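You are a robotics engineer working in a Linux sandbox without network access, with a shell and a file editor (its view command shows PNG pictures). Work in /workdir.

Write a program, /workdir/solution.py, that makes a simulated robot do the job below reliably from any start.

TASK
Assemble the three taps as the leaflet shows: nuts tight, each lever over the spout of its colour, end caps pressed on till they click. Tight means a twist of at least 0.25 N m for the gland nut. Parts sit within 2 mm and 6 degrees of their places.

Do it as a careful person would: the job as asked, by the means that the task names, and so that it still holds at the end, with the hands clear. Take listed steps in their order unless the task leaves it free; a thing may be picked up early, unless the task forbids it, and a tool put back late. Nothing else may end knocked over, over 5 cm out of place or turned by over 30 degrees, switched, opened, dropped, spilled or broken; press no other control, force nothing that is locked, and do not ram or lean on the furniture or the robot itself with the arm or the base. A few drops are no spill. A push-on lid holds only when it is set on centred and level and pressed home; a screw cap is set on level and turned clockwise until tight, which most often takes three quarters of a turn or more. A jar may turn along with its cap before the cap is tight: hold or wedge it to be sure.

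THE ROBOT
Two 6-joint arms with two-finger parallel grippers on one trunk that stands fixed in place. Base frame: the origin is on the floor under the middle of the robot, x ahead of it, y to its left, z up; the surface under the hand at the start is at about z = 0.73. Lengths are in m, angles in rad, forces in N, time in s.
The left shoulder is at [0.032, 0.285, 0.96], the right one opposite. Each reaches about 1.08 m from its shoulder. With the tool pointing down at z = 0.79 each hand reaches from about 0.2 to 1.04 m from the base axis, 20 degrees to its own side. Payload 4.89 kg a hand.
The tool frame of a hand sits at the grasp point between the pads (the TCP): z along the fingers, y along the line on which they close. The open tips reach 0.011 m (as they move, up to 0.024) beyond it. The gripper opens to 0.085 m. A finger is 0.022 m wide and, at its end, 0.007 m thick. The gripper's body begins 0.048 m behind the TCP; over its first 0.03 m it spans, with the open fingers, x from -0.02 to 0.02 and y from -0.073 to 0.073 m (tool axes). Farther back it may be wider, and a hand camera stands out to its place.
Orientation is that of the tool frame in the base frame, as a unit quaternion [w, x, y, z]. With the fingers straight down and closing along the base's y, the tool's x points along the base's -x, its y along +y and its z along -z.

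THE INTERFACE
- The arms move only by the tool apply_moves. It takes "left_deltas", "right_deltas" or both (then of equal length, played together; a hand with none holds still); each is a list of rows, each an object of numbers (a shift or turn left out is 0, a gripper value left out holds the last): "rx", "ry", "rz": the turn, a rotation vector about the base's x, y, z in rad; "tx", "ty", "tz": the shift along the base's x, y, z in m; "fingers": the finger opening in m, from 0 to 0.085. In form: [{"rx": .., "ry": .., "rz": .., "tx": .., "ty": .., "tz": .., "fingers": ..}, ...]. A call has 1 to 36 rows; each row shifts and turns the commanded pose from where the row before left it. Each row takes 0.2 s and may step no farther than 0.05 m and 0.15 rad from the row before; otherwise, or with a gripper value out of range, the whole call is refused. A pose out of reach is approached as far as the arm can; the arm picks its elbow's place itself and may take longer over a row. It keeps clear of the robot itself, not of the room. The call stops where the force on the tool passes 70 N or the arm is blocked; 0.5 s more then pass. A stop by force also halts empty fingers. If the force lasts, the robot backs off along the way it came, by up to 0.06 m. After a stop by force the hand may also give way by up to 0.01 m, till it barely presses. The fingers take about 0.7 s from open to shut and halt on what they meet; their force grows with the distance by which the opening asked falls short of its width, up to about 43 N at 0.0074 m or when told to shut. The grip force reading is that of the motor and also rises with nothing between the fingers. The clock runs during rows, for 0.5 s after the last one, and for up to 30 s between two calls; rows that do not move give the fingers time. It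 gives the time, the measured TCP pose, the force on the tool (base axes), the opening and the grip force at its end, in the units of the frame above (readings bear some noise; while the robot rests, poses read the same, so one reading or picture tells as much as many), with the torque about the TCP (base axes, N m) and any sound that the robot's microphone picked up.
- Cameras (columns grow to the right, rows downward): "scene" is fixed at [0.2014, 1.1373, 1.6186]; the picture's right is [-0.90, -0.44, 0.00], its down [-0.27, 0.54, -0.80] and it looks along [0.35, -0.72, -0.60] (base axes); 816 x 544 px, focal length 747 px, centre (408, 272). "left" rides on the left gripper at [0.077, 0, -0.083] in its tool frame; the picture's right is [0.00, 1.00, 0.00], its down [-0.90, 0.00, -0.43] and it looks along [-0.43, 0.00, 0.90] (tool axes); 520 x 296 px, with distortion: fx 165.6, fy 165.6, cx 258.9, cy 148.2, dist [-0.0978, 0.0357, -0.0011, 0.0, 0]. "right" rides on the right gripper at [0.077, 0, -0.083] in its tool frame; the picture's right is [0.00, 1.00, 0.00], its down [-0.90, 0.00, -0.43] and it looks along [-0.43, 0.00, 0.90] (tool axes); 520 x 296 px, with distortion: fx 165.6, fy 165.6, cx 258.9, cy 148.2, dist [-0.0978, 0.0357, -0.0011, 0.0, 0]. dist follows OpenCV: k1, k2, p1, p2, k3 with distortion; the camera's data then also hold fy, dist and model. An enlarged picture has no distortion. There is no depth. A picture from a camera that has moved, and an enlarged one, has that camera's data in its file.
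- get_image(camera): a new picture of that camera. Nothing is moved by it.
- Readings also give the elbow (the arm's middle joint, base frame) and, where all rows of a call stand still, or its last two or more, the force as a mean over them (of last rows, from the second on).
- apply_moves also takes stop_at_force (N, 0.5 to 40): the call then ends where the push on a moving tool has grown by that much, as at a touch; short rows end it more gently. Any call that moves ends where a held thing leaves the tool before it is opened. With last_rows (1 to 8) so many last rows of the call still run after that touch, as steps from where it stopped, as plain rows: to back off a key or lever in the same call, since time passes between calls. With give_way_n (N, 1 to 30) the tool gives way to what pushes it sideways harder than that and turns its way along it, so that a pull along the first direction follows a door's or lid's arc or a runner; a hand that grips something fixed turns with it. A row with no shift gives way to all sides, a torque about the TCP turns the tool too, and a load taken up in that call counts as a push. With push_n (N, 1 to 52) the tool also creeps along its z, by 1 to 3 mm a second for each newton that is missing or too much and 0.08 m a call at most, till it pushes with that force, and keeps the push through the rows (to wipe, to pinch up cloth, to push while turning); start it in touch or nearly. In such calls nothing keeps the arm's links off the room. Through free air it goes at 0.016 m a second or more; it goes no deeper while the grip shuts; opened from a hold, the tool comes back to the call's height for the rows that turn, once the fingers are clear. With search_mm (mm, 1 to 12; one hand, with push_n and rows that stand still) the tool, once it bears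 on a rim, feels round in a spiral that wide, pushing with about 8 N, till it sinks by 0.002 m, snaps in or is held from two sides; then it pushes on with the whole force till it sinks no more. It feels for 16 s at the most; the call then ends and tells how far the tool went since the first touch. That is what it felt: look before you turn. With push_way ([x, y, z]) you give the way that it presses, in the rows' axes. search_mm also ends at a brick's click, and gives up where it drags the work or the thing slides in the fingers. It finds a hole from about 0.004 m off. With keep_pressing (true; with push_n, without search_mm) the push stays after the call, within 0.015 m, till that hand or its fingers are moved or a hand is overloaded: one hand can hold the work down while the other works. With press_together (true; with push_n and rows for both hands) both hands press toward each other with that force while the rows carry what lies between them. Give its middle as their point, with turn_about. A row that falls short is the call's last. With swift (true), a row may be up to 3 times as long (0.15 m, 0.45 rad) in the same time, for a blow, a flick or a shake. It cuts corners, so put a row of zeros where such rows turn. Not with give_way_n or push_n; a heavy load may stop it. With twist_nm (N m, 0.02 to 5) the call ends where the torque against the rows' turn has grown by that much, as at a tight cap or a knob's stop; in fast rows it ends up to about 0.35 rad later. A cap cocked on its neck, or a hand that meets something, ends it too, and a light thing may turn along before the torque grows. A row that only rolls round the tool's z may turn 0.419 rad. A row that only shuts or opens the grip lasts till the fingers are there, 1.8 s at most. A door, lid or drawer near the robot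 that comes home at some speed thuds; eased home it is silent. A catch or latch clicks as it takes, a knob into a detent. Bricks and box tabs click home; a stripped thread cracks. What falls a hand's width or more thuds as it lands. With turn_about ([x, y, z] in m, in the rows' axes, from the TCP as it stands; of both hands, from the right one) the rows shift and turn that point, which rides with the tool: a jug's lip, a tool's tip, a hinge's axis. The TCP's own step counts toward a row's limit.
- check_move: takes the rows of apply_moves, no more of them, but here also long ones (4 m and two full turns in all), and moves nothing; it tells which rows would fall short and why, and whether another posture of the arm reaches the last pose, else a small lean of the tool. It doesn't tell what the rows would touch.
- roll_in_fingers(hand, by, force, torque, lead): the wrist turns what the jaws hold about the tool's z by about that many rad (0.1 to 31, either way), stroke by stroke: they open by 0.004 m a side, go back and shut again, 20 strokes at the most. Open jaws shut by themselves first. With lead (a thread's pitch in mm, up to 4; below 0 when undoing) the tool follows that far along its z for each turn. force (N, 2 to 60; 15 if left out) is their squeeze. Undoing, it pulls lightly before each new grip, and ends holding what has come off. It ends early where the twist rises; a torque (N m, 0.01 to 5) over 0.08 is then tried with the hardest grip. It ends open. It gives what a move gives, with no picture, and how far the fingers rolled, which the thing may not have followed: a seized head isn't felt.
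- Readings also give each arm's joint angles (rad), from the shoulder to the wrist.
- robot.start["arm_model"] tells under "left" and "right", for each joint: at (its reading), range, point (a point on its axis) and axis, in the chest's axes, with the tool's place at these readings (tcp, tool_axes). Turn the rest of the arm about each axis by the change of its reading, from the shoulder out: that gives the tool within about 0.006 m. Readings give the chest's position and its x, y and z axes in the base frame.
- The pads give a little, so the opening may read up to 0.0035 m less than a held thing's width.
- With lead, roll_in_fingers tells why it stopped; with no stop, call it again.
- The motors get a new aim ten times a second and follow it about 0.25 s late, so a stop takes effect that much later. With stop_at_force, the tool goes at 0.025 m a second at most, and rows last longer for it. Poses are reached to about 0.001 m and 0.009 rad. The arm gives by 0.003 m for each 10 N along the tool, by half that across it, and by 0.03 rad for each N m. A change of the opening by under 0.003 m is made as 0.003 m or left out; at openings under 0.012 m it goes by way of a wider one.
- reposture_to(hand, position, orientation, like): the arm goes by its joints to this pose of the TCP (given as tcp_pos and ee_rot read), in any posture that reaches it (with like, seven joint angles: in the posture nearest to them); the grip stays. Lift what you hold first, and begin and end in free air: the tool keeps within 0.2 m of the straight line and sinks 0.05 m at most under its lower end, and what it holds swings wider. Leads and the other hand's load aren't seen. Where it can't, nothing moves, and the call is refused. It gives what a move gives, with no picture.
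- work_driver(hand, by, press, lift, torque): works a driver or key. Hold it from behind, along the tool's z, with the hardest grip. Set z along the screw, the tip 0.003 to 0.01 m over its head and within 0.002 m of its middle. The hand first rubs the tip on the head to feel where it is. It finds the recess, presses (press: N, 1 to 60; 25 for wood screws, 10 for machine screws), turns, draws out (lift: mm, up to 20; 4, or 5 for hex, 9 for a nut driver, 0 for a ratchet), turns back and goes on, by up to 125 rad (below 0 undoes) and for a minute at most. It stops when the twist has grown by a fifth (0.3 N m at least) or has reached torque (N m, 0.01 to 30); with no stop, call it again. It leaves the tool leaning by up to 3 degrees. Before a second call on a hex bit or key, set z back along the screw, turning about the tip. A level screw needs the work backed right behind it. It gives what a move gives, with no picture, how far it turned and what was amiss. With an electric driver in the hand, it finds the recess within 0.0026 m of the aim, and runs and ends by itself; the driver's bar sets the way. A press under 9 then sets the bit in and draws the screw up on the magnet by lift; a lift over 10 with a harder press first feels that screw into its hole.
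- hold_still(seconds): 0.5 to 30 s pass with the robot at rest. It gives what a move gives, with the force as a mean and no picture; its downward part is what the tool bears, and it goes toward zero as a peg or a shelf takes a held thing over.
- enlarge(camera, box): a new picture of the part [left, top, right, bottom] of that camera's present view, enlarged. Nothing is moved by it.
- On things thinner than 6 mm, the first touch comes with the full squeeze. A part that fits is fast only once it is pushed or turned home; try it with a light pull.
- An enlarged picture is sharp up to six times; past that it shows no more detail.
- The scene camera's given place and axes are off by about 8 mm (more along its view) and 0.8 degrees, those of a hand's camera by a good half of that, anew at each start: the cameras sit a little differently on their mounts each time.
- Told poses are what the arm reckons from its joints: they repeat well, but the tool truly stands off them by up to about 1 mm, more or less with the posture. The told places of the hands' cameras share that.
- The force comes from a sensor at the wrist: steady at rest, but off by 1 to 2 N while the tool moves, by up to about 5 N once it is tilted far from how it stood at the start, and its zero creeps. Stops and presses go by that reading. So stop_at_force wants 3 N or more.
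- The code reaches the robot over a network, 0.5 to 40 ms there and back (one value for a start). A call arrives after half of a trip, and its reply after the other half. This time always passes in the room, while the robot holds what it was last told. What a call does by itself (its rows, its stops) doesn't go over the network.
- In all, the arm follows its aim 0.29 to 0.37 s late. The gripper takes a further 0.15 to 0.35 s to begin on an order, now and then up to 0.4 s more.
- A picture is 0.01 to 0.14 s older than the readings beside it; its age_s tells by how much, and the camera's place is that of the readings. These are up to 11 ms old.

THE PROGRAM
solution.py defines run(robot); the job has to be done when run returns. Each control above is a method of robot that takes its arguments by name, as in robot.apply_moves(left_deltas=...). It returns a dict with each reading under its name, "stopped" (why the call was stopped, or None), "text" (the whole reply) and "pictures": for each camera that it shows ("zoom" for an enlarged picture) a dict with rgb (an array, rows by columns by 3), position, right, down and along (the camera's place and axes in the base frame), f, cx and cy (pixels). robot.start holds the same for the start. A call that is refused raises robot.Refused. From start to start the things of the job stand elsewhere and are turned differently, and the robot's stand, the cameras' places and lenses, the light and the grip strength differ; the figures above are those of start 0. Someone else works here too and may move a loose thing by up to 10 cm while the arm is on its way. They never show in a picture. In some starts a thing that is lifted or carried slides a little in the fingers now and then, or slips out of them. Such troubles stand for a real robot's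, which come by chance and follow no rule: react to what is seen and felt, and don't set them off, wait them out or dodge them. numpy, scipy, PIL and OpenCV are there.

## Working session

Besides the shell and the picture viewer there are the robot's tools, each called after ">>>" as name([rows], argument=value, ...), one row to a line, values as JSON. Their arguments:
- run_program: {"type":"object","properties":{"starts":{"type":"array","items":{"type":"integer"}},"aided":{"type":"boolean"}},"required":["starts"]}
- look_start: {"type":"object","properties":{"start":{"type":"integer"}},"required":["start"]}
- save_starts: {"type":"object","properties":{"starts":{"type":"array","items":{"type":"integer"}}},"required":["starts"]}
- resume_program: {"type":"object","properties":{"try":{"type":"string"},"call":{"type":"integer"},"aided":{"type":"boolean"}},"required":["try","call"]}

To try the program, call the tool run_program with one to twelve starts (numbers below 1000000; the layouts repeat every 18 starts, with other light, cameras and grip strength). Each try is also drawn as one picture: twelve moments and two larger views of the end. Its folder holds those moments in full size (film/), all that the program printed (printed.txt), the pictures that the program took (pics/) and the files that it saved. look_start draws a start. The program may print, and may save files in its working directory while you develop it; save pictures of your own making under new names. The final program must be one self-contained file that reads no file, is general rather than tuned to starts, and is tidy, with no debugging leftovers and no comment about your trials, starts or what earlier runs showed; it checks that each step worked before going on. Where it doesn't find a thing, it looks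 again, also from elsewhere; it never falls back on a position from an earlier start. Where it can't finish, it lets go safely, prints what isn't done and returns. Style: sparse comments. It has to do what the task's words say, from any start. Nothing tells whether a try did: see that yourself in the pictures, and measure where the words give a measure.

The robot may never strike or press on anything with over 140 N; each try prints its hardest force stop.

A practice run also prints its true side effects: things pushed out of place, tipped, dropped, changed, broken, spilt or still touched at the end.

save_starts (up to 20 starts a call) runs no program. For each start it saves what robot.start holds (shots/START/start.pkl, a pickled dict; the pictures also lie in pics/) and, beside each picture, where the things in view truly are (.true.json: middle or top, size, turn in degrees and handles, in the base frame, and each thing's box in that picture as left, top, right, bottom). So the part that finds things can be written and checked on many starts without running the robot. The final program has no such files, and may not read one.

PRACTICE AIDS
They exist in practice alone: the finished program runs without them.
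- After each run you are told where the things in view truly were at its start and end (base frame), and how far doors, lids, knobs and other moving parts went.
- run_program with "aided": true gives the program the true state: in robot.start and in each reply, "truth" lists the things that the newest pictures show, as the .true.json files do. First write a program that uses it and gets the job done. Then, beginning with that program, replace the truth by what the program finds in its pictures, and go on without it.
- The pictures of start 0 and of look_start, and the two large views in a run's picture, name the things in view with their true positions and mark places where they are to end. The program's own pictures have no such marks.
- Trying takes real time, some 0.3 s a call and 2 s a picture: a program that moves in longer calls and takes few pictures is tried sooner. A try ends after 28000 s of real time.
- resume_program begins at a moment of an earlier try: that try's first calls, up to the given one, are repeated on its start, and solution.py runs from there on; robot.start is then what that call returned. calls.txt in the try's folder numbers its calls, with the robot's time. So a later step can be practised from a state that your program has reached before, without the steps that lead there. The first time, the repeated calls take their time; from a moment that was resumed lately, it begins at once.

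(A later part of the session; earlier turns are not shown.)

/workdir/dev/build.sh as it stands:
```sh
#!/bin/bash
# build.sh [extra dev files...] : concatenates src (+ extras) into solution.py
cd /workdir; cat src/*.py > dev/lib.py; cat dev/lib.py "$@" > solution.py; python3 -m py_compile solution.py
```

```bash
cd /workdir && sed -n 340,670p src/60_job.py
```

```text
        if part.score > 0.78 and self.bench.mat.floor(part.middle) == PLATE_TOP:
            for arm in (self.worker, self.helper):
                for touch, end in drags(arm, part, spots, self.bench):
                    return Errand(arm, touch, end, None)
        return None

    def drag(self, part, errand):
        """Draws the part over the smooth plate, under the shut fingertips."""
        arm, start = errand.arm, errand.grasp.tool
        self.travel(arm, above(errand.grasp, part), 0)
        if not arm.go(shifted(start, 0.005 * UP), stride=0.004, stop_at_force=5):
            arm.touch(-0.015 * UP, 4)
        shift = (errand.release - start)[:3, 3]
        arm.rows([row(shift / 36)] * 36, push_n=6, push_way=[0, 0, -1])
        T = shifted(part.T, (arm.tool - start)[:3, 3] * [1, 1, 0])
        arm.go(arm.within_reach(arm.tool @ pose(-0.04 * UP)), stride=0.02)
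        part.T = self.bench.mat.rests(part.kind, T)[0]
        return part

    def relocate(self, part, errand):
        """Brings the part into a better place or way of lying."""
        if not errand.grasp.opening:
            return self.drag(part, errand)
        self.pick(errand.arm, part, errand.grasp)
        spots = free_spots(self.bench, self.worker, part.kind, part.middle)
        release = self.placing(errand.arm, errand.arm.load, spots, errand.tilt)
        return self.set_down(errand.arm, errand.release if release is None else release)

    def fetch(self, index):
        """Gets the tap's next part into the worker's hand."""
        bench = self.bench
        kind = KINDS[bench.stages[index]]
        colour = bench.colours[index] if kind is LEVERS else None
        parts = bench.loose(kind, colour)
        if not parts:
            raise Missing(f"no {colour or 'further'} {kind.name} is to be seen")
        parts.sort(key=lambda part: part.tilt + apart(self.worker.base, part.middle) + 5 * max(0, 0.8 - part.score))
        parts += bench.loose(kind, colour, 2)[len(parts):]
        part, errand = next(((part, errand) for part in parts if (errand := self.plan(part, index))), (parts[0], None))
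        witnesses = set()
        for _ in range(10):
            if errand is None:
                break
            part = self.inspect(errand.arm, part, errand.grasp)
            witnesses.add(errand.arm)
            if colour not in (None, part.colour):
                raise Trouble("that lever has another colour")
            errand = self.plan(part, index)
            if errand is None or errand.arm not in witnesses:
                continue
            if errand.release is None:
                return self.pick(errand.arm, part, errand.grasp)
            part = self.relocate(part, errand)
            witnesses.clear()
            errand = self.plan(part, index)
        part.score -= 0.1
        bench.doubted.append(part)
        raise Missing(f"the {kind.name} cannot be taken where it lies", part.middle)

    def grasp_on_tap(self, part):
        arm, kind, axes = self.worker, part.kind, part.T[:3, :3]
        closings = [side * axes[:, 0] for side in SIGNS]
        if not kind.keyed:
            closings.append(along(arm.outward(part.middle) + math.pi / 2))
        tools = [grasp_pose(part, frame(closing, -axes[:, 2]), 0, 0, self.bench.mat) for closing in closings]
        return Grasp(min(tools, key=arm.askew), kind.width + 0.013, 0, 0)

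    def take_off(self, index, part):
        """Lifts a part that has stuck on its way down off the tap."""
        rise = self.bench.taps[index][2, 3] + entry(part.kind) + 0.01 - part.T[2, 3]
        self.pick(self.worker, part, self.grasp_on_tap(part), rise)

    # ------------------------------------------------------------ moving the bar

    def slide_bar(self, shift):
        """Slides the bar over the mat by one of its empty housings."""
        arm, bench = self.worker, self.bench
        tools = [bench.taps[index] @ pose((tip_reach(0.038) - 0.032) * UP, downward(side * math.pi / 2))
                 for index in (1, 0, 2) for side in SIGNS if bench.stages[index] == 0]
        tool = next((T for T in tools if arm.reaches(T, shifted(T, shift), shifted(T, 0.06 * UP))), None)
        if tool is None:
            return
        self.travel(arm, shifted(tool, 0.06 * UP), 0.058)
        if not arm.go(tool, stride=0.004, stop_at_force=6) and abs(arm.grip(0) - 0.038) < 0.005:
            start = arm.tool[:3, 3]
            arm.go(shifted(arm.tool, shift), stride=0.003, stop_at_force=40)
            bench.set_taps([tap[:3, 3] + (arm.tool[:3, 3] - start) * [1, 1, 0] for tap in bench.taps])
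        self.let_go(arm, 0.058, shifted(arm.tool, 0.07 * UP))
        bench.set_taps(self.calibrate(arm, [(STACKS[stage], tap) for stage, tap in zip(bench.stages, bench.taps)]))

    def draw_bar_near(self):
        """Draws the bar toward the worker, if that cannot get straight over each tap."""
        arm, bench = self.worker, self.bench

        def served(shift, spare):
            places = [tap[:3, 3] + shift + 0.078 * UP for tap in bench.taps]
            return all(arm.reaches(pose(place + spare * along(arm.outward(place)), downward(arm.outward(place))))
                       for place in places)

        def clear(shift):
            points = np.vstack([carry(part.T, kind.shape.points) for kind in KINDS for part in bench.loose(kind)])
            points = carry(inverse(shifted(bench.bar, shift)), points)[:, :2]
            return not ((points > PLATE[:2, 0] - 0.006) & (points < PLATE[:2, 1] + 0.006)).all(1).any()

        if not served(np.zeros(3), 0.004):
            far = max((tap[:3, 3] for tap in bench.taps), key=lambda place: apart(arm.base, place))
            shifts = (-length * along(arm.outward(far) + angle) for length in np.arange(0.02, 0.16, 0.005)
                      for angle in (0, 0.3, -0.3, 0.6, -0.6))
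            shift = next((shift for shift in shifts if served(shift, 0.02) and clear(shift)), None)
            if shift is not None:
                self.slide_bar(shift)

    # ------------------------------------------------------------ fitting

    def foot(self, index):
        """The height of the held part's foot over the tap's rim."""
        return (self.worker.tool @ self.worker.load.T)[2, 3] - self.bench.taps[index][2, 3]

    def fitting(self, index):
        tool = next(fittings(self.worker, self.worker.load, self.bench.taps[index]), None)
        if tool is None:
            raise Trouble("the tap is out of reach")
        return tool

    def sink(self, index):
        """Presses the held part down lightly, feeling round if it sticks; tells whether it has arrived."""
        arm, kind = self.worker, self.worker.load.kind
        arm.touch((kind.seat - entry(kind) - 0.008) * UP)
        for options in ({}, {"search_mm": 3}):
            for _ in range(5):
                if not arm.holds():
                    return False
                before = self.foot(index)
                arm.push(8, **options)
                options = {}
                if self.foot(index) > before - 0.0015:
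                    break
            if self.foot(index) < home(kind):
                return arm.holds()
        return False

    def lower(self, index):
        """Lowers the held part onto the tap until it is home."""
        arm = self.worker
        kind = arm.load.kind
        self.carry_low(arm, self.fitting(index))
        for _ in range(4):
            if not self.sight_tap(index, self.fitting(index)):
                self.find_bar_again()
                if not (self.sight_tap(index, self.fitting(index)) or self.sight_tap(index, self.fitting(index))):
                    raise Trouble("the tap is not to be seen")
            self.check_load(arm)
            if between(arm.load.T[:3, 2], -UP) > 12 * DEG or pad_cover(kind, arm.load.T, np.eye(4)) < 2 * MM:
                raise Trouble(f"the {kind.name} has slid in the fingers")
            tool = self.fitting(index)
            self.travel(arm, arm.within_reach(shifted(tool, 0.02 * UP)))
            arm.settle(tool, arm.load.T[:3, 3])
            if self.sink(index):
                return
            if arm.holds():
                arm.go(shifted(arm.tool, (entry(kind) + 0.01 - self.foot(index)) * UP), stride=0.005, stop_at_force=15)
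            self.check_load(arm)
        raise Trouble(f"the {kind.name} does not go home")

    def tighten(self, index, nut):
        arm = self.worker
        tool = pose([*self.bench.taps[index][:2, 3], nut[2, 3] + 0.0245], downward(facing_of(arm.tool)))
        if not arm.load:
            self.travel(arm, arm.within_reach(shifted(tool, 0.07 * UP)), NUTS.width + 0.016)
            arm.go(shifted(tool, 0.04 * UP))
            if arm.go(tool, stride=0.004, stop_at_force=5):
                raise Trouble("the fingers do not get round the gland nut")
        elif np.hypot(*arm.load.T[:2, 3]) > 0.0025 or between(arm.tool[:3, 2], -UP) > 2 * DEG:
            arm.grip(NUTS.width + 0.016)
            arm.settle(tool, [0, 0, 0.02])
        arm.load = None
        stops = 0
        for twist in TWISTS:
            reply = arm.call("roll_in_fingers", hand=arm.side, by=25, force=25, torque=twist, lead=2)
            stops += "twist" in (reply["stopped"] or "")
            if stops == 2:
                break
        return stops > 0

    def press_cap(self, index):
        """Presses till the cap clicks, first as it is held and then with the fingertips."""
        def clicked():
            return any("snap" in sound or "click" in sound for sound in arm.sounds)

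        arm = self.worker
        top = self.bench.taps[index][:3, 3] + (CAPS.seat + CAPS.height) * UP
        if arm.load:
            arm.push(26)
            self.let_go(arm, CAPS.width + 0.013, shifted(arm.tool, 0.03 * UP))
        for force in (26, 36):
            if not clicked():
                tool = pose(top + (tip_reach(0) + 0.012) * UP, downward(facing_of(arm.tool)))
                self.travel(arm, arm.within_reach(shifted(tool, 0.02 * UP)))
                arm.grip(0)
                arm.settle(tool, tip_reach(0) * UP)
                arm.touch(-0.018 * UP)
                arm.push(force)
                arm.go(arm.within_reach(shifted(arm.tool, 0.03 * UP)))
        return clicked()

    def leave_tap(self, index):
        """Lets go of the tap's next part, and measures it on its seat."""
        arm, tap, kind = self.worker, self.bench.taps[index], KINDS[self.bench.stages[index]]
        clear = shifted(arm.tool, (tap[2, 3] + 0.095 - arm.tool[2, 3]) * UP)
        self.let_go(arm, max(arm.opening, kind.width + 0.013), clear)
        view = self.look(arm, carry(tap, (kind.seat + 0.7 * kind.height) * UP), kind.size + 0.015)
        for examine in (lambda: self.on_tap(index, [view]), lambda: self.examine_tap(index)):
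            part = examine()
            if part is not None and abs(part.T[2, 3] - tap[2, 3] - kind.seat) < 0.003:
                return part
        raise Trouble(f"the {kind.name} is not seated")

    def aim_lever(self, index, lever):
        """Swings a lever that stands off its spout back, and so far beyond that it takes the spindle along."""
        def skew(part):
            return heading((inverse(tap) @ part.T)[:3, 0])

        arm, tap = self.worker, self.bench.taps[index]
        if abs(skew(lever)) < 4 * DEG:
            return
        grasp, beyond = self.grasp_on_tap(lever), math.copysign(LEVER_PLAY, -skew(lever))
        self.travel(arm, shifted(grasp.tool, 0.03 * UP), grasp.opening)
        if not arm.go(grasp.tool, stride=0.004, stop_at_force=5):
            arm.grip(0)
            straight = facing_of(arm.tool) - skew(lever)
            for facing in (straight + beyond, straight):
                arm.swing(tap[:3, 3], wrapped(facing - facing_of(arm.tool)), 0.3)
                arm.call("hold_still", seconds=4)
        if abs(skew(self.leave_tap(index))) > 5.5 * DEG:
            raise Trouble("the lever is not over its spout")

    def mount(self, index, part):
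        """Puts the next part on the tap; `part` is given where that already sits there."""
        arm, bench = self.worker, self.bench
        tap, kind = bench.taps[index], KINDS[bench.stages[index]]
        if part is None or part.T[2, 3] - tap[2, 3] > home(kind):
            if part is None:
                self.draw_bar_near()
                self.fetch(index)
            else:
                self.take_off(index, part)
            arm.sounds.clear()
            self.lower(index)
        T = arm.tool @ arm.load.T if arm.load else part.T
        if kind is CARTRIDGES and arm.load:
            arm.swing(T[:3, 3], 4.5 * DEG, 0.15)  # the nut will take it back through the play of its slots
        fast = self.tighten(index, T) if kind is NUTS else self.press_cap(index) if kind is CAPS else True
        part = self.leave_tap(index)
        if not fast:
            raise Trouble(f"the {kind.name} is not fast")
        if kind is LEVERS:
            self.aim_lever(index, part)
        bench.stages[index] += 1

    # ------------------------------------------------------------ the whole job

    def recover(self, trouble, index, attempt):
        """Empties the hands and looks again for what went astray; gives the part if it is on the tap."""
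        bench, missing = self.bench, isinstance(trouble, Missing)
        tap, places = bench.taps[index][:3, 3], list(trouble.args[1:]) if missing else []
        if missing:
            at_tap = any(apart(place, tap) < 0.02 for place in places)
        else:
            at_tap = apart(self.worker.tool[:3, 3], tap) < 0.1
        places += [self.unload(arm) for arm in self.arms if arm.load]
        thorough = attempt % 4 == 3 or missing and not places
        part = self.examine_tap(index) if at_tap or thorough else None
        if part is None:
            if at_tap or thorough:
                bench.fallen.add(KINDS[bench.stages[index]])
            if thorough:
                del bench.doubted[:-1]
                self.survey()
            elif places or at_tap:
                self.search((places or [tap])[-1], attempt)
        return part

    def step(self, index):
        """Fits the tap's next part, in several attempts if need be."""
        trouble = None
        for attempt in range(ATTEMPTS):
            try:
                return self.mount(index, self.recover(trouble, index, attempt - 1) if trouble else None)
            except self.troubles as error:
                trouble = error
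        print(f"Tap {index + 1}: {trouble.args[0]}.")
        self.empty_hands()

    def empty_hands(self):
        for arm in self.arms:
            if arm.load:
                with contextlib.suppress(*self.troubles):
                    self.unload(arm)

    def assemble(self):
        bench = self.bench
        for _ in range(4):
            with contextlib.suppress(*self.troubles):
                self.survey()
                break
        if not bench.colours:
            print("The bar with the taps was not found.")
            return
        for stage, index in itertools.product(range(len(KINDS)), range(3)):
            if bench.stages[index] == stage:
                self.step(index)

    def finish(self):
        """Leaves the hands empty and clear, and tells what is not done."""
        self.empty_hands()
        for arm in self.arms:
            with contextlib.suppress(*self.troubles):
                self.park(arm)
        for index, stage in enumerate(self.bench.stages):
            if stage < len(KINDS):
                print(f"Not done on tap {index + 1}: {', '.join(kind.name for kind in KINDS[stage:])}.")


def run(robot):
    job = Job(robot)
    try:
        job.assemble()
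    finally:
        job.finish()
```

```bash
cd /workdir && cat src/20_vision.py; cat /tmp/t1.py; cat dev/case.py; cat /tmp/gap.py
```

```text
# ---------------------------------------------------------------- pictures and edge fitting

class View:
    """An enlarged picture and its camera, corrected by the measured error of the mount."""

    def __init__(self, picture, mount, camera=np.eye(4)):
        self.rgb = picture["rgb"].astype(np.float32)
        self.smooth = cv2.GaussianBlur(self.rgb, (0, 0), 0.8)
        self.size = np.array(self.rgb.shape[1::-1])
        self.f = picture["f"]
        self.centre = np.array([picture["cx"], picture["cy"]]) - 0.5
        self.told = camera_pose(picture)
        self.tool = self.told @ inverse(camera)
        self.hiders = []
        self.fields = {}
        self.mount = mount
        self.remount(mount)

    def remount(self, mount):
        T = self.told @ pose(mount[:3], turn(mount[3:]))
        self.eye, self.axes = T[:3, 3], T[:3, :3]

    def pixel(self, points):
        q = (points - self.eye) @ self.axes
        return q[..., :2] / np.maximum(q[..., 2:], 1e-3) * self.f + self.centre

    def ray(self, uv):
        xy = (uv - self.centre) / self.f
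        return np.concatenate([xy, np.ones_like(xy[..., :1])], -1) @ self.axes.T

    def on_level(self, uv, z):
        ray = self.ray(uv)
        return self.eye + ray * (z - self.eye[2]) / np.minimum(ray[..., 2:], -1e-3)

    def scale(self, point):
        """Pixels to the metre at that point."""
        return self.f / max((point - self.eye) @ self.axes[:, 2], 1e-3)

    def shows(self, uv, margin=3):
        return ((uv > margin) & (uv < self.size - 1 - margin)).all(-1)

    def sample(self, uv):
        uv = uv.astype(np.float32)
        return cv2.remap(self.smooth, uv[..., 0], uv[..., 1], cv2.INTER_LINEAR, borderMode=cv2.BORDER_REPLICATE)

    def field(self, shrink):
        if shrink not in self.fields:
            size = self.size // shrink
            whole = self.rgb[:size[1] * shrink, :size[0] * shrink]
            self.fields[shrink] = edge_field(cv2.resize(whole, tuple(size), interpolation=cv2.INTER_AREA))
        return self.fields[shrink]

    def edginess(self, uv, normals):
        u, v = np.rint(uv).astype(int).T
        return (self.field(1)[v, u] * doubled(normals)).real

    def trace(self, shape, T):
        """The shape's edges in sight: their points, pixels and unit normals in the picture."""
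        points, ways = shape.edges(T, self.eye)
        uv = self.pixel(points)
        step = self.pixel(points + 1e-4 * ways) - uv
        length = np.linalg.norm(step, axis=1)
        keep = self.shows(uv) & (length > 0.3e-4 * self.scale(T[:3, 3]))
        keep[keep] = unhidden(points[keep], self.eye, self.hiders)
        return points[keep], uv[keep], step[keep][:, ::-1] * [1, -1] / length[keep, None]


def unhidden(points, eye, hiders):
    seen = np.ones(len(points), bool)
    for shape, T in hiders:
        seen &= ~shape.hides(carry(inverse(T), points), carry(inverse(T), eye))
    return seen


def camera_pose(picture):
    axes = np.array([picture["right"], picture["down"], picture["along"]]).T
    return pose(picture["position"], Rotation.from_matrix(axes).as_matrix())


def edge_field(image, valid=None):
    """Complex picture: the size is near 1 on a clear edge, the angle twice that of its normal."""
    image = cv2.GaussianBlur(image, (0, 0), 0.8)
    slope = (cv2.Sobel(image, -1, 1, 0) + 1j * cv2.Sobel(image, -1, 0, 1)) / 8
    square, energy = (slope * slope).sum(2), (np.abs(slope) ** 2).sum(2)
    parts = cv2.GaussianBlur(np.dstack([square.real, square.imag, energy]).astype(np.float32), (0, 0), 0.8)
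    grain = np.percentile(parts[..., 2] if valid is None else parts[..., 2][valid], 35)
    floor = 2.5 * grain + 0.3 + 0.15 * cv2.GaussianBlur(parts[..., 2], (0, 0), 3)
    return ((parts[..., 0] + 1j * parts[..., 1]) / (parts[..., 2] + floor)).astype(np.complex64)


def doubled(normals):
    return ((normals[:, 0] - 1j * normals[:, 1]) ** 2).astype(np.complex64)


def agreement(shape, T, views):
    """How much of the shape's edges the pictures show, from about 0 to 1."""
    shown = [view.edginess(*view.trace(shape, T)[1:]) for view in views]
    return shape.handicap(T) * sum(map(np.sum, shown)) / sum(max(len(edges), shape.least) for edges in shown)


def showing_through(shape, T, views, cover):
    """The same for just those edges that the cover, a shape with its pose, would hide."""
    shown = []
    for view in views:
        points, uv, normals = view.trace(shape, T)
        shown += [*view.edginess(uv, normals)[~unhidden(points, view.eye, [cover])]]
    return sum(shown) / max(len(shown), 10)


def slide(shape, T, view, reach):
    """The best shift of the shape across the picture: its score and the pixel of the shape's origin."""
    scale = view.scale(T[:3, 3])
    shrink = max(1, round(scale * 0.55 * MM))
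    field = view.field(shrink)
    _, uv, normals = view.trace(shape, T)
    origin = view.pixel(T[:3, 3])
    if len(uv) < shape.least / 2:
        return 0.0, origin
    stride = 1 + len(uv) // 160
    u, v = np.rint((uv[::stride] + 0.5) / shrink - 0.5).astype(int).T
    span = math.ceil(reach * scale / shrink)
    windows = np.lib.stride_tricks.sliding_window_view(np.pad(field, span + 1), (2 * span + 1,) * 2)
    scores = np.tensordot(doubled(normals[::stride]), windows[v + 1, u + 1], 1).real
    row, column = np.unravel_index(scores.argmax(), scores.shape)
    return scores.max() / max(len(u), shape.least / stride), origin + shrink * np.array([column - span, row - span])


def nearest_edges(view, uv, normals, span):
    """For each point, the distance along its normal to the likeliest edge, and that edge's weight."""
    steps = np.arange(-span - 2, span + 3)
    line = uv[:, None] + steps[:, None] * normals[:, None]
    sideways = normals[:, None, ::-1] * [1, -1]
    colours = sum(view.sample(line + k * sideways) for k in (-3, -1.5, 0, 1.5, 3)) / 5
    slope = np.linalg.norm(colours[:, 2:] - colours[:, :-2], axis=2) / 2
    before, at, after = slope[:, :-2], slope[:, 1:-1], slope[:, 2:]
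    merit = np.sqrt(at) * ((at >= before) & (at > after)) * np.exp(-0.7 * (steps[2:-2] / span) ** 2)
    pick = np.arange(len(uv)), merit.argmax(1)
    fraction = 0.5 * (before[pick] - after[pick]) / np.minimum(before[pick] - 2 * at[pick] + after[pick], -1e-6)
    weight = (merit[pick] > 0) * at[pick] ** 2 / (at[pick] ** 2 + 9)
    return steps[2:-2][pick[1]] + np.clip(fraction, -0.5, 0.5), weight


def refine(shape, T, views, play, prior):
    """Draws the shape onto the edges. `play` is the spread round `prior`, in shifts and in turns about its own axes."""
    for span in (1.0, 0.8, 0.6, 0.5, 0.4, 0.3, 0.3, 0.3):
        rows, gaps, weights = [], [], []
        for view in views:
            points, uv, normals = view.trace(shape, T)
            if not len(uv):
                continue
            scale = view.scale(T[:3, 3])
            gap, weight = nearest_edges(view, uv, normals, max(2, round(span * MM * scale)))
            q = (points - view.eye) @ view.axes
            pull = np.c_[normals, -(normals * q[:, :2]).sum(1) / q[:, 2]] * view.f / q[:, 2:] @ view.axes.T
            rows.append(np.c_[pull @ T[:3, :3], np.cross(points - T[:3, 3], pull) @ T[:3, :3]])
            gaps.append(gap)
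            weights.append(weight)
        if not rows:
            break
        rows, gaps, weights = np.vstack(rows), np.concatenate(gaps), np.concatenate(weights)
        offset = inverse(T) @ prior
        back = np.r_[offset[:3, 3], turn_vector(offset)]
        stiffness = np.diag(1 / np.square(play))
        stiffness[:3, :3] = T[:3, :3].T @ stiffness[:3, :3] @ T[:3, :3]
        step = np.zeros(6)
        for softness in (12, 6, 3):
            w = 0.1 * weights / (1 + ((gaps - rows @ step) / (softness * span * 0.7)) ** 2)
            step = np.linalg.solve(rows.T @ (rows * w[:, None]) + stiffness, rows.T @ (w * gaps) + stiffness @ back)
        T = T @ pose(step[:3], turn(step[3:]))
    return T


def locate(shape, guesses, views, reach, play, tries=4):
    """Searches within `reach` of each guessed pose; gives the best pose and its agreement."""
    starts = []
    for guess in guesses:
        normal = np.diag(np.square(0.5 * MM / np.array(play[:3])))
        score, target = 0.0, normal @ guess[:3, 3]
        for view in views:
            share, uv = slide(shape, guess, view, reach)
            ray = view.ray(uv) / np.linalg.norm(view.ray(uv))
            across = np.eye(3) - np.outer(ray, ray)
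            score, normal, target = score + share, normal + across, target + across @ view.eye
        starts.append((score * shape.handicap(guess), pose(np.linalg.solve(normal, target), guess[:3, :3]), guess))
    starts.sort(key=lambda start: -start[0])
    fits = [refine(shape, T, views, play, guess) for _, T, guess in starts[:tries]]
    scores = [agreement(shape, T, views) for T in fits]
    return fits[int(np.argmax(scores))], max(scores)


class MountFit:
    """Solves for the error of a camera's mount, and for the places of the marks that it sees from many sides."""

    def __init__(self, marks, mount):
        self.marks, self.mount, self.views, self.sights = marks, mount.copy(), [], []
        self.places = self.guessed = np.array([T[:3, 3] for _, T in marks])

    def misfit(self, x):
        strayed = (x[6:].reshape(-1, 3) - self.guessed) / [0.015, 0.015, 0.001]
        errors = [x[:6] / np.r_[0.003, 0.003, 0.006, [0.5 * DEG] * 3], strayed.ravel()]
        for index, view, uv in self.sights:
            view.remount(x[:6])
            place = x[6:].reshape(-1, 3)[index]
            error = (view.pixel(place) - uv) / view.scale(place) / (0.25 * MM)
            errors.append(error / (1 + error @ error / 16) ** 0.25)
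        return np.concatenate(errors)

    def add(self, views, reach=None):
        reach = reach or (0.015 if len(self.sights) < 4 * len(self.marks) else 0.003)
        for index, view in views:
            view.remount(self.mount)
            (shape, T), ray = self.marks[index], self.places[index] - view.eye
            guesses = [pose(view.eye + ray * (1 + further / np.linalg.norm(ray)), T[:3, :3])
                       for further in np.linspace(-1.2, 1.2, 7) * reach]
            T, score = locate(shape, guesses, [view], reach, [0.02] * 3 + [0.01] * 3, 3)
            if score > 0.35:
                self.sights.append((index, view, view.pixel(T[:3, 3])))
        self.views += views
        x = least_squares(self.misfit, np.r_[self.mount, self.places.ravel()], x_scale=MM).x
        self.mount, self.places = x[:6], x[6:].reshape(-1, 3)

    def holds(self):
        """Goes through all the views once more; tells whether they agree."""
        views, self.views, self.sights = self.views, [], []
        self.add(views, 0.0015)
        errors = np.abs(self.misfit(np.r_[self.mount, self.places.ravel()])[6 + self.places.size:])
        return len(self.sights) >= 4 * len(self.marks) and np.percentile(errors, 80) < 2
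import sys; sys.path.insert(0,'/workdir/dev')
from case import *
import lib
def test(run,stages,kind,t0,t1,P,both=False):
    c=Case(run,stages,[kind]); P=np.array(P); vs=c.views(t0,t1,both=both); t=time.time()
    ex=Bench.explain
    def spy(s,strays,sure,views):
        f=lib.fit_fallen
        def g(k,place,vv,mat):
            r=f(k,place,vv,mat); p=Part(k,r[0],vv); print('     stray',(place*1000).round(),len(vv),pp(p),s.allows(p),'<<<' if apart(p.middle,P)<.02 else ''); return r
        lib.fit_fallen=g; r=ex(s,strays,sure,views); lib.fit_fallen=f; return r
    Bench.explain=spy; c.bench.note_parts(vs); Bench.explain=ex
    print(run,len(vs),'views %.0f s'%(time.time()-t))
    for p in c.bench.parts:
        if p.kind is kind: print('  ',pp(p),'<<<' if apart(p.middle,P)<.02 else '')
    return c
if __name__=='__main__':
    test('044_start322',[4,4,3],COLLARS,1496,1506,[.742,.042,.756])
    test('044_start325',[1,1,0],CARTRIDGES,321,329,[.905,.103,.757])
    test('043_start301',[3,3,2],NUTS,750,758,[.663,.118,.759])
    test('043_start301',[3,3,2],NUTS,759,787,[.663,.118,.759])
"""helpers: rebuild a bench and the wide views of a traced run"""
import sys,re; sys.path.insert(0,'/workdir/dev')
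from util import *
num=lambda s:np.array([float(x)*1e-3 for x in s.split()])
def pp(p): return '%s %s tilt%.0f ax%.0f s%.2f w%.2f sh%.2f' % (p.kind.name, (p.middle * 1000).round(), p.tilt / DEG, heading(p.T[:3, 2]) / DEG, p.score, p.warmth, p.shade)
class Case:
    def __init__(s,run,stages,fallen):
        s.dir=glob.glob(f'/workdir/runs/{run}*')[0]; tr=open(s.dir+'/trace.txt').read(); s.tr=tr
        m=re.findall(r'mat \[(.*?)\] \[(.*?)\] leaflet \[(.*?)\]',tr)[-1]
        mat = Mat(np.array([[0, 0], [1, 1], [0, 1.]])); mat.T = pose([*num(m[0]), MAT_TOP]); mat.half = num(m[1]) / 2
        b=s.bench=Bench(mat); b.leaflet_span=tuple(num(m[2])); b.stages=stages; b.fallen=set(fallen)
        s.mounts={side:num(a) for side,a in re.findall(r'calibrated (\w+) \[(.*?)\]',tr)}
        tp=re.findall(r"colours .* taps \[(.*?)\]",tr)[0]
        if 'slid bar' in tr: tp=re.findall(r'calibrated left \[.*?\] \[(.*?)\]',tr)[-1]
        b.set_taps(num(tp).reshape(3,3))
        s.times=[float(l.split()[1]) for l in open(s.dir+'/calls.txt') if l[0].isdigit() and 'enlarge' in l]
        s.files=sorted(glob.glob(s.dir+'/pics/*zoom.png'),key=lambda f:int(f.split('/')[-1].split('_')[0]))
    def views(s,t0,t1,point=None,margin=25,both=False):
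        out=[]
        for t,f in zip(s.times,s.files):
            if not t0<=t<=t1: continue
            d=json.load(open(f[:-4]+'.json'))
            if d['position'][2]<1.04 or d['f']>800: continue
            v=loadview(f)
            side='right' if both and v.on_level(v.size/2,MAT_TOP)[1]<0 else 'left'
            v.mount=s.mounts.get(side,np.zeros(6)); v.remount(v.mount)
            v.n=int(f.split('/')[-1].split('_')[0]); v.t=t; v.hiders.append((BAR,s.bench.bar))
            if point is None or v.shows(v.pixel(np.array(point)),margin): out.append(v)
        return out
def crops(vs,P,r=0.05,items=(),size=220):
    ims=[]; P=np.array(P)
    for v in vs:
        uv=v.pixel(P); h=int(r*v.scale(P))
        o=overlay(v,list(items),2)
        ims.append(label(cv2.resize(cv2.getRectSubPix(o,(4*h,4*h),tuple(map(float,uv*2))),(size,size),interpolation=cv2.INTER_AREA),'%d t%.0f'%(v.n,v.t)))
    return ims
import sys; sys.path.insert(0,'/workdir/dev')
from case import *
for run in ['044_start%d'%k for k in range(320,332)]+['043_start%d'%k for k in (302,303,304,305,306,300)]:
    c=Case(run,[0,0,0],[]); b=c.bench
    vs=c.views(0,60,both=True); bins=np.arange(0,0.12,0.002); prof=np.zeros((len(vs),len(bins)+1))
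    for k,v in enumerate(vs):
        plan=Plan(v); local=b.mat.local(plan.grid); x=local[...,0]-b.mat.half[0]
        ok=(local[...,1]>b.leaflet_span[0]+.02)&(local[...,1]<b.leaflet_span[1]-.02)&(x>0)&(x<.118)&plan.image(TABLE)[1]
        idx=np.digitize(x[ok],bins)
        n=np.bincount(idx,minlength=len(bins)+1); prof[k]=np.where(n>40,np.bincount(idx,plan.field(TABLE)[...,0][ok],len(bins)+1)/np.maximum(n,1),np.nan)
    with np.errstate(all='ignore'):
        import warnings; warnings.simplefilter('ignore'); m=np.nan_to_num(np.nanmedian(prof,0))
    print(run[-3:],int(run[-3:])%18,len(vs),''.join(str(int(np.clip(x*10,0,9))) if x>0.1 else '.' for x in m[1:]))
```

```bash
cd /workdir && dev/build.sh dev/trace.py && time python3 /tmp/gap.py; cat dev/trace.py | head -120
```

```text
320 14 15 68741............12566887345322111431.......................
321 15 18 88632111122.1111123566787542312321..........................
322 16 15 26765421..111223456666553223222311..........................
323 17 15 212222111222211..11111111...11234456666543232233211.........
324 0 15 798642...1....112356787665443235432.........................
325 1 15 26886432.............13677886544422211.21...................
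326 2 15 987412233455776444222552..................11.........151742.
327 3 15 78732111223445555655322233211...................11....13334.
328 4 15 4566543322222245678853453322211..........................1..
329 5 15 .5998421.......1112344667776654432223221....................
330 6 15 .2158532.1................1235667874356311...1..............
331 7 15 5775321...13456887345432222231..............................
302 14 15 78863.....11.....136677874355332222431......................
303 15 15 8985212113222112223356778543333332..........................
304 16 15 577532...112223466766654323222221...........................
305 17 15 33222211111111.............111224467666554322233311.........
306 0 15 89862..1121111112467776654433333412.........................
300 12 15 675311222111111123234556655444443211........................


# ---- dev tracing
import pickle, time, traceback
np.set_printoptions(precision=1, suppress=True, linewidth=200, legacy='1.25')
LOG = []; JOB = []; T0 = time.time()
def dbg(*a):
    with open('trace.txt', 'a') as f: print('%6.0f' % (JOB[0].arms[0].readings['clock'] if JOB else 0), *a, file=f)
def keep(tag, shape, T, views):
    with open('log.pkl', 'ab') as f:
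        pickle.dump((tag, shape.__dict__, T, [{**v.__dict__, 'smooth': None, 'fields': {}, 'rgb': v.rgb.astype(np.uint8), 'hiders': [(h.__dict__, p) for h, p in v.hiders]} for v in views]), f)
def pp(p): return '%s %s tilt%.0f yaw%.0f s%.2f w%.2f sh%.2f' % (p.kind.name, p.middle * 1000, p.tilt / DEG, heading(p.T[:3, 0]) / DEG, p.score, p.warmth, p.shade)
def wrap(owner, name, after=None, before=None):
    f = owner[name] if isinstance(owner, dict) else getattr(owner, name)
    def g(*a, **k):
        if before: before(*a, **k)
        r = f(*a, **k)
        if after: after(r, *a, **k)
        return r
    if isinstance(owner, dict): owner[name] = g
    else: setattr(owner, name, g)
G = globals(); LAST = {}
wrap(G, 'locate', lambda r, shape, guesses, views, *a: LAST.update(r=r, shape=shape, guess=guesses[0], views=views))
def last(tag):
    keep(tag, LAST['shape'], LAST['r'][0], LAST['views']); o = inverse(LAST['guess']) @ LAST['r'][0]
    return 'off %s rot %s score %.2f' % (o[:3, 3] * 1000, turn_vector(o) / DEG, LAST['r'][1])
wrap(Job, '__init__', lambda r, s, robot: JOB.append(s))
wrap(Job, 'calibrate', lambda r, s, arm, marks: dbg('calibrated', arm.side, arm.mount * 1000, r.ravel() * 1000))
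def _notes(r, s, views):
    dbg('parts:', len(s.parts), 'mat', s.mat.T[:2, 3] * 1000, s.mat.half * 2000, 'leaflet', np.array(s.leaflet_span) * 1000)
    for p in sorted(s.parts, key=lambda p: KINDS.index(p.kind)): dbg('    ', pp(p))
wrap(Bench, 'note_parts', _notes)
wrap(Bench, 'find_bar', lambda r, s, views: dbg('find_bar', r, s.taps and (s.bar[:3, 3] * 1000, round(heading(s.bar[:3, 0]) / DEG, 1))))
wrap(Bench, 'read_colours', lambda r, s, views: dbg('colours', s.colours, s.bands(np.array([T[:3, 3] for T in s.taps]), views) * 100, s.bands(np.array([T[:3, 3] for T in s.taps])[::-1], views) * 100, 'taps', np.array([T[:3, 3] for T in s.taps]).ravel() * 1000))
def _measure(r, part, views, bench):
    T = r.T if r else LAST['r'][0]; keep('measure ' + part.kind.name + ('' if r else ' FAIL'), part.kind.shape, T, views)
    dbg('  measured', pp(r or Part(part.kind, T, views)), [round(float(agreement(part.kind.shape, T, [v])), 2) for v in views], 'moved %.1f' % (apart(T[:3, 3], part.T[:3, 3]) * 1000), '' if r else 'FAIL')
wrap(G, 'measure', _measure)
def _held(r, kind, held, opening, view):
    keep('held ' + kind.name, oval_ring(opening) if kind is RINGS else kind.shape, view.tool @ r[0], [view])
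    dbg('  held', r[0][:3, 3] * 1000, 'd', (r[0] - held)[:3, 3] * 1000, 'tilt %.1f' % (between(r[0][:3, 2], -UP) / DEG), 'score %.2f' % r[1])
wrap(G, 'measure_held', _held)
wrap(Job, 'mount', before=lambda s, i, p: dbg('MOUNT', KINDS[s.bench.stages[i]].name, i, 'perched' if p else '', 'real %.0f cpu %.0f' % (time.time() - T0, time.process_time())))
wrap(Job, 'pick', before=lambda s, arm, part, g, *a: dbg('  pick', arm.side, 'facing %.0f pitch %.0f open %.0f cost %.2f' % (facing_of(g.tool) / DEG, g.pitch / DEG, g.opening * 1000, g.cost)))
wrap(Job, 'set_down', lambda r, s, arm, tool, *a: dbg('  set down', arm.side, pp(s.bench.parts[-1])))
wrap(Job, 'sight_tap', lambda r, s, i, tool: dbg('  tap', r, last('tap')))
def _on_tap(r, s, i, views):
    for v in views: v.hiders.append((STACKS[s.bench.stages[i]], s.bench.taps[i]))
    k = KINDS[s.bench.stages[i]]; T = r.T if r else LAST['r'][0]; keep('seated ' + k.name + ('' if r else ' FAIL'), k.shape, T, views)
    o = inverse(s.bench.taps[i] @ pose(k.seat * UP)) @ T
    dbg('  seated' if r else '  seated FAIL', len(views), 'off', o[:3, 3] * 1000, 'rot', turn_vector(o) / DEG, 's%.2f' % Part(k, T, views).score, 'through %.2f' % LAST.pop('through', -9))
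wrap(G, 'showing_through', lambda r, *a: LAST.update(through=r))
wrap(Job, 'on_tap', _on_tap)
wrap(Job, 'recover', before=lambda s, t, *a: dbg('TROUBLE', repr(t), '' if isinstance(t, Trouble) else ''.join(traceback.format_exception(t))))
wrap(Job, 'slide_bar', lambda r, s, shift: dbg('slid bar', shift * 1000, s.bench.bar[:3, 3] * 1000))
wrap(Job, 'carry_low', lambda r, s, arm, goal: dbg('  low', arm.tool[:3, 3] * 1000, 'short %.0f' % (apart(arm.tool[:3, 3], goal[:3, 3]) * 1000)))
wrap(Job, 'unload', lambda r, s, arm: dbg('  unloaded', r * 1000))
wrap(Job, 'search', before=lambda s, p, a: dbg('SEARCH', p * 1000, a))
wrap(Job, 'finish', before=lambda s: dbg('FINISH', s.bench.stages, 'real %.0f cpu %.0f' % (time.time() - T0, time.process_time())))
_survey = Job.survey
def survey_(s):
    dbg('SURVEY', s.surveys)
    try: _survey(s)
    except Exception as e: dbg('SURVEY FAILED', ''.join(traceback.format_exception(e))); raise
Job.survey = survey_
def _call(r, arm, control, **k):
    opts = {a: b for a, b in k.items() if not a.endswith('deltas') and a != 'hand'}
    rows = k.get(arm.side + '_deltas', [])
    extra = [l for l in r['text'].split('\n') if l and not l.startswith(('left_', 'right_', 'chest', 'clock', 'left joints', 'right joints'))]
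    if opts or extra or (len(rows) == 1 and list(rows[0]) == ['fingers']):
        s = JOB[0]; foot = ''
        if arm.load and s.bench.taps:
            p = (arm.tool @ arm.load.T)[:3, 3]; t = min(s.bench.taps, key=lambda T: apart(T[:3, 3], p))
            foot = 'foot %s' % ((p - t[:3, 3]) * 1000) if apart(t[:3, 3], p) < 0.02 else 'z %.1f' % (p[2] * 1000)
        else: foot = 'tcp %s' % (arm.tool[:3, 3] * 1000)
        opts.pop('push_way', None)
        dbg('   ', opts or (rows[0] if len(rows) == 1 else 'move'), foot, 'F', arm.reading('wrist_force'), 'o %.1f g %.0f' % (arm.opening * 1000, arm.reading('gripper_force')), [e.replace('the force on the tool changed by as much as was asked; the commanded pose now lies on the row\'s line, as far along as the tool got', 'touch')[:150] for e in extra] or '')
wrap(Arm, 'call', _call)
wrap(Job, 'drag', lambda r, s, part, e: dbg('  dragged', pp(r)), before=lambda s, part, e: dbg('  DRAG', e.arm.side, pp(part), 'z', e.grasp.tool[:3, 2] * 100, 'facing %.0f' % (facing_of(e.grasp.tool) / DEG), 'shift', (e.release - e.grasp.tool)[:3, 3] * 1000))
real	0m10.084s
user	0m9.415s
sys	0m0.605s
```

```bash
cd /workdir && cat src/30_shapes.py | sed -n 1,130p; cat /tmp/t2.py
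```

```text
# ---------------------------------------------------------------- the things' shapes (given in mm)

class Shape:
    """Edges to look for, and the solids that can hide them.

    tubes: (inner radius, outer radius, z0, z1); blocks: (x0, x1, y0, y1, z0, z1);
    lines: polylines; walls: (radius, z0, z1), whose outline depends on the view;
    ribs: how many lines its knurl shows when it lies on its side;
    odds: what a fit counts on its side and upturned, as that is a harder or an easier one than upright.
    """

    def __init__(self, tubes=(), blocks=(), lines=(), walls=(), ribs=0, odds=(1, 1)):
        self.ribs, self.odds = ribs, odds
        self.tubes = np.array(tubes, float).reshape(-1, 4) * MM
        self.blocks = np.array(blocks, float).reshape(-1, 3, 2) * MM
        self.walls = np.array(walls, float).reshape(-1, 3) * MM
        self.points, self.ways = np.zeros((2, 0, 3))
        for line in lines:
            for a, b in itertools.pairwise(np.array(line, float)):
                length = np.linalg.norm(b - a)
                count = max(1, round(length))
                shares = (np.arange(count)[:, None] + 0.5) / count
                self.points = np.r_[self.points, (a + shares * (b - a)) * MM]
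                self.ways = np.r_[self.ways, [(b - a) / length] * count]
        self.least = max(20, len(self.points) // 4)

    def under(self, other, z):
        """This shape with another one standing on it, its foot at height z."""
        both = Shape()
        both.tubes = np.r_[self.tubes, other.tubes + [0, 0, z, z]]
        both.blocks = np.r_[self.blocks, other.blocks + z * UP[:, None]]
        both.walls = np.r_[self.walls, other.walls + [0, z, z]]
        both.points, both.ways = np.r_[self.points, other.points + z * UP], np.r_[self.ways, other.ways]
        both.least = other.least
        return both

    def handicap(self, T):
        return 1 if T[2, 2] > 0.5 else self.odds[int(T[2, 2] < -0.5)]

    def hides(self, points, eye):
        """Whether the solids lie between each point and the eye, all in the shape's axes."""
        rays = eye - points
        rays /= np.linalg.norm(rays, axis=1)[:, None]
        hidden = np.zeros(len(points), bool)
        skin = 0.25 * MM
        with np.errstate(divide="ignore", invalid="ignore"):
            for block in self.blocks:
                ends = np.sort((block + [skin, -skin] - points[..., None]) / rays[..., None], 2)
                hidden |= np.maximum(ends[..., 0].max(1), 0) < ends[..., 1].min(1)
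            flat = (rays[:, :2] ** 2).sum(1)
            nearest = -(points[:, :2] * rays[:, :2]).sum(1) / flat
            for inner, outer, z0, z1 in self.tubes:
                ends = np.sort((np.array([z0 + skin, z1 - skin]) - points[:, 2:]) / rays[:, 2:], 1)
                ends[:, 0] = np.maximum(ends[:, 0], 0)
                ranges = np.c_[ends, np.clip(nearest, ends[:, 0], ends[:, 1])]
                radii = np.linalg.norm(points[:, None, :2] + ranges[..., None] * rays[:, None, :2], axis=2)
                hidden |= (ends[:, 0] < ends[:, 1]) & (radii.min(1) < outer - skin) & (radii.max(1) > inner + skin)
        return hidden

    def edges(self, T, eye):
        eye = carry(inverse(T), eye)
        points, ways = [self.points], [self.ways]
        for radius, z0, z1 in self.walls:
            if math.hypot(*eye[:2]) > 1.5 * radius:
                heights = np.arange(z0 + MM / 2, z1, MM)[:, None]
                for side in np.linspace(-1, 1, 2 + self.ribs * (abs(T[2, 2]) < 0.5)):
                    angle = heading(eye) + side * math.acos(radius / math.hypot(*eye[:2]))
                    points.append(radius * along(angle) + heights * UP)
                    ways.append(np.tile(UP, (len(heights), 1)))
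        points, ways = np.vstack(points), np.vstack(ways)
        seen = ~self.hides(points, eye)
        return carry(T, points[seen]), ways[seen] @ T[:3, :3].T


def arc(radius, z, first=0.0, last=360.0, centre=(0, 0)):
    angles = np.radians(np.linspace(first, last, 2 + round(abs(last - first) * DEG * radius)))
    return np.c_[centre[0] + radius * np.cos(angles), centre[1] + radius * np.sin(angles), np.full_like(angles, z)]


def rectangle(x0, x1, y0, y1, z):
    return [(x0, y0, z), (x1, y0, z), (x1, y1, z), (x0, y1, z), (x0, y0, z)]


def lever_outline(z):
    half = np.r_[[(0, 13.4, z)], arc(6.1, z, 90, 0, (7.3, 7.3)), arc(2.8, z, 0, -90, (10.6, -10.7)),
                 [(7.5, -13.5, z)], arc(5.5, z, 0, -90, (2, -46.6)), [(0, -52.1, z)]]
    return [half, half * [-1, 1, 1]]


SIGNS = (-1, 1)
SPINDLE = ([arc(7.9, 50), arc(7.1, 51.3), rectangle(-3.8, 3.8, -3.8, 3.8, 64.9), arc(2, 72.7)]
           + [[(3.8 * a, 3.8 * b, 51.3), (3.8 * a, 3.8 * b, 64.9)] for a in SIGNS for b in SIGNS])
LUGS = ([[(12 * a, -2.3, z), (15.6 * a, -2.3, z), (15.6 * a, 2.3, z), (12 * a, 2.3, z)]
         for a in SIGNS for z in (21.5, 25.7)]
        + [[(15.6 * a, 2.3 * b, 21.5), (15.6 * a, 2.3 * b, 25.7)] for a in SIGNS for b in SIGNS])
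RING_EDGES = [arc(14.5, 0.4), arc(14.5, 7.3), arc(9.6, 7.8), arc(8.7, 6.7), arc(8.7, 0.8)]

# Each part has its origin in the middle of its foot; the lever's is under its socket, with the handle along -y.
CARTRIDGE = Shape(tubes=[(0, 11.8, 0, 26.2), (0, 7.9, 26, 50.5), (0, 2.8, 64.5, 72.4)],
                  blocks=[(-3.8, 3.8, -3.8, 3.8, 50, 64.9), (-15.6, 15.6, -2.3, 2.3, 21.5, 25.7)],
                  lines=[arc(11.8, 0), arc(11.8, 26.2), arc(7.9, 26.3)] + SPINDLE + LUGS,
                  walls=[(11.8, 0, 26), (7.9, 26.5, 50), (2.8, 65, 71)])
RING = Shape(tubes=[(8.9, 14.5, 0, 7.6)], walls=[(14.5, 0.5, 7)], lines=RING_EDGES)
NUT = Shape(tubes=[(9.1, 21.2, 16.5, 20), (17.4, 21.4, 0, 17)], walls=[(21.7, 0.5, 17)], ribs=7, odds=(1.25, 1.05),
            lines=[arc(21.1, 19.8), arc(9.1, 19.8), arc(21.6, 0.4), arc(18.35, 0), arc(9.8, 16.5)])
COLLAR = Shape(tubes=[(8.6, 19, 0, 8), (8.6, 14.9, 7, 11)], walls=[(19, 0.5, 7.5)], odds=(1, 0.89),
               lines=[arc(8.6, 11), arc(14.9, 11), arc(19, 7.9), arc(19, 0), arc(8.8, 0)])
LEVER = Shape(blocks=[(-13.4, 13.4, -10.7, 7.3, 0, 13.3), (-11.4, 11.4, -13, 11.4, 0, 13.3),
                      (-7.5, 7.5, -46.6, 13.4, 0, 13.3), (-5.5, 5.5, -51, 0, 0, 13.3)],
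              lines=lever_outline(0.3) + lever_outline(13.3))
CAP = Shape(tubes=[(0, 9.5, 0, 9.2), (0, 8, 9, 10.8)], walls=[(9.6, 0.5, 9)],
            lines=[arc(8, 10.8), arc(9.6, 9.2), arc(9.3, 0), arc(4.05, 0)])
# A housing's origin is in the middle of its rim, with the slots along x and the spout along -y.
HOUSING = Shape(tubes=[(13.75, 16.5, -13, 0), (12.6, 19, -60, -13)],
                lines=[arc(r, 0, a + 16, a + 164) for r in (16.5, 13.75) for a in (0, 180)])
# The bar's origin is that of its middle housing; its blocks are the plate, pipe, brackets, housings and spouts.
BAR = Shape(blocks=[(-165, 165, -75, 44, -88, -75.6), (-172, 172, -14, 14, -88, -50)]
            + [(x - 8, x + 8, -22, 22, -88, -42) for x in (-140, 140)]
            + [(x - 19, x + 19, -19, 19, -88, -13) for x in (-95, 0, 95)]
            + [(x - 10, x + 10, *span) for x in (-95, 0, 95) for span in ((-70, 0, -70, -28), (-80, -69, -55, -38))])
PLATE = BAR.blocks[0]


def oval_ring(width):
    """The ring, squeezed to this width along y."""
    return Shape(tubes=[(8.9, 13, 0, 7.6)], lines=[edge * [1, width / 0.029, 1] for edge in RING_EDGES])
import sys; sys.path.insert(0,'/workdir/dev')
from case import *
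c=Case('044_start322',[4,4,3],[COLLARS]); P=np.array([.742,.042,.756])
vs=c.views(1496,1700,P); print(len(vs))
vv=vs[:6]
T,s=fit_fallen(COLLARS,P,vv,c.bench.mat); print(pp(Part(COLLARS,T,vv)),[round(float(agreement(COLLAR,T,[v]))/.7,2) for v in vs])
ims=crops(vs[:6],P,0.035,[(COLLAR,T)])+crops(vs[:6],P,0.035)
v3=c.views(1496,1506)
for Q in ([.768,.326,.768],[.753,.144,.769],[.858,.270,.770]):
    Q=np.array(Q); vv=[v for v in v3 if v.shows(v.pixel(Q),20)]
    T,s=fit_fallen(COLLARS,Q,vv[:1],c.bench.mat); ims+=crops(vv[:2],Q,0.035,[(COLLAR,T)])
msheet(ims,6)
```

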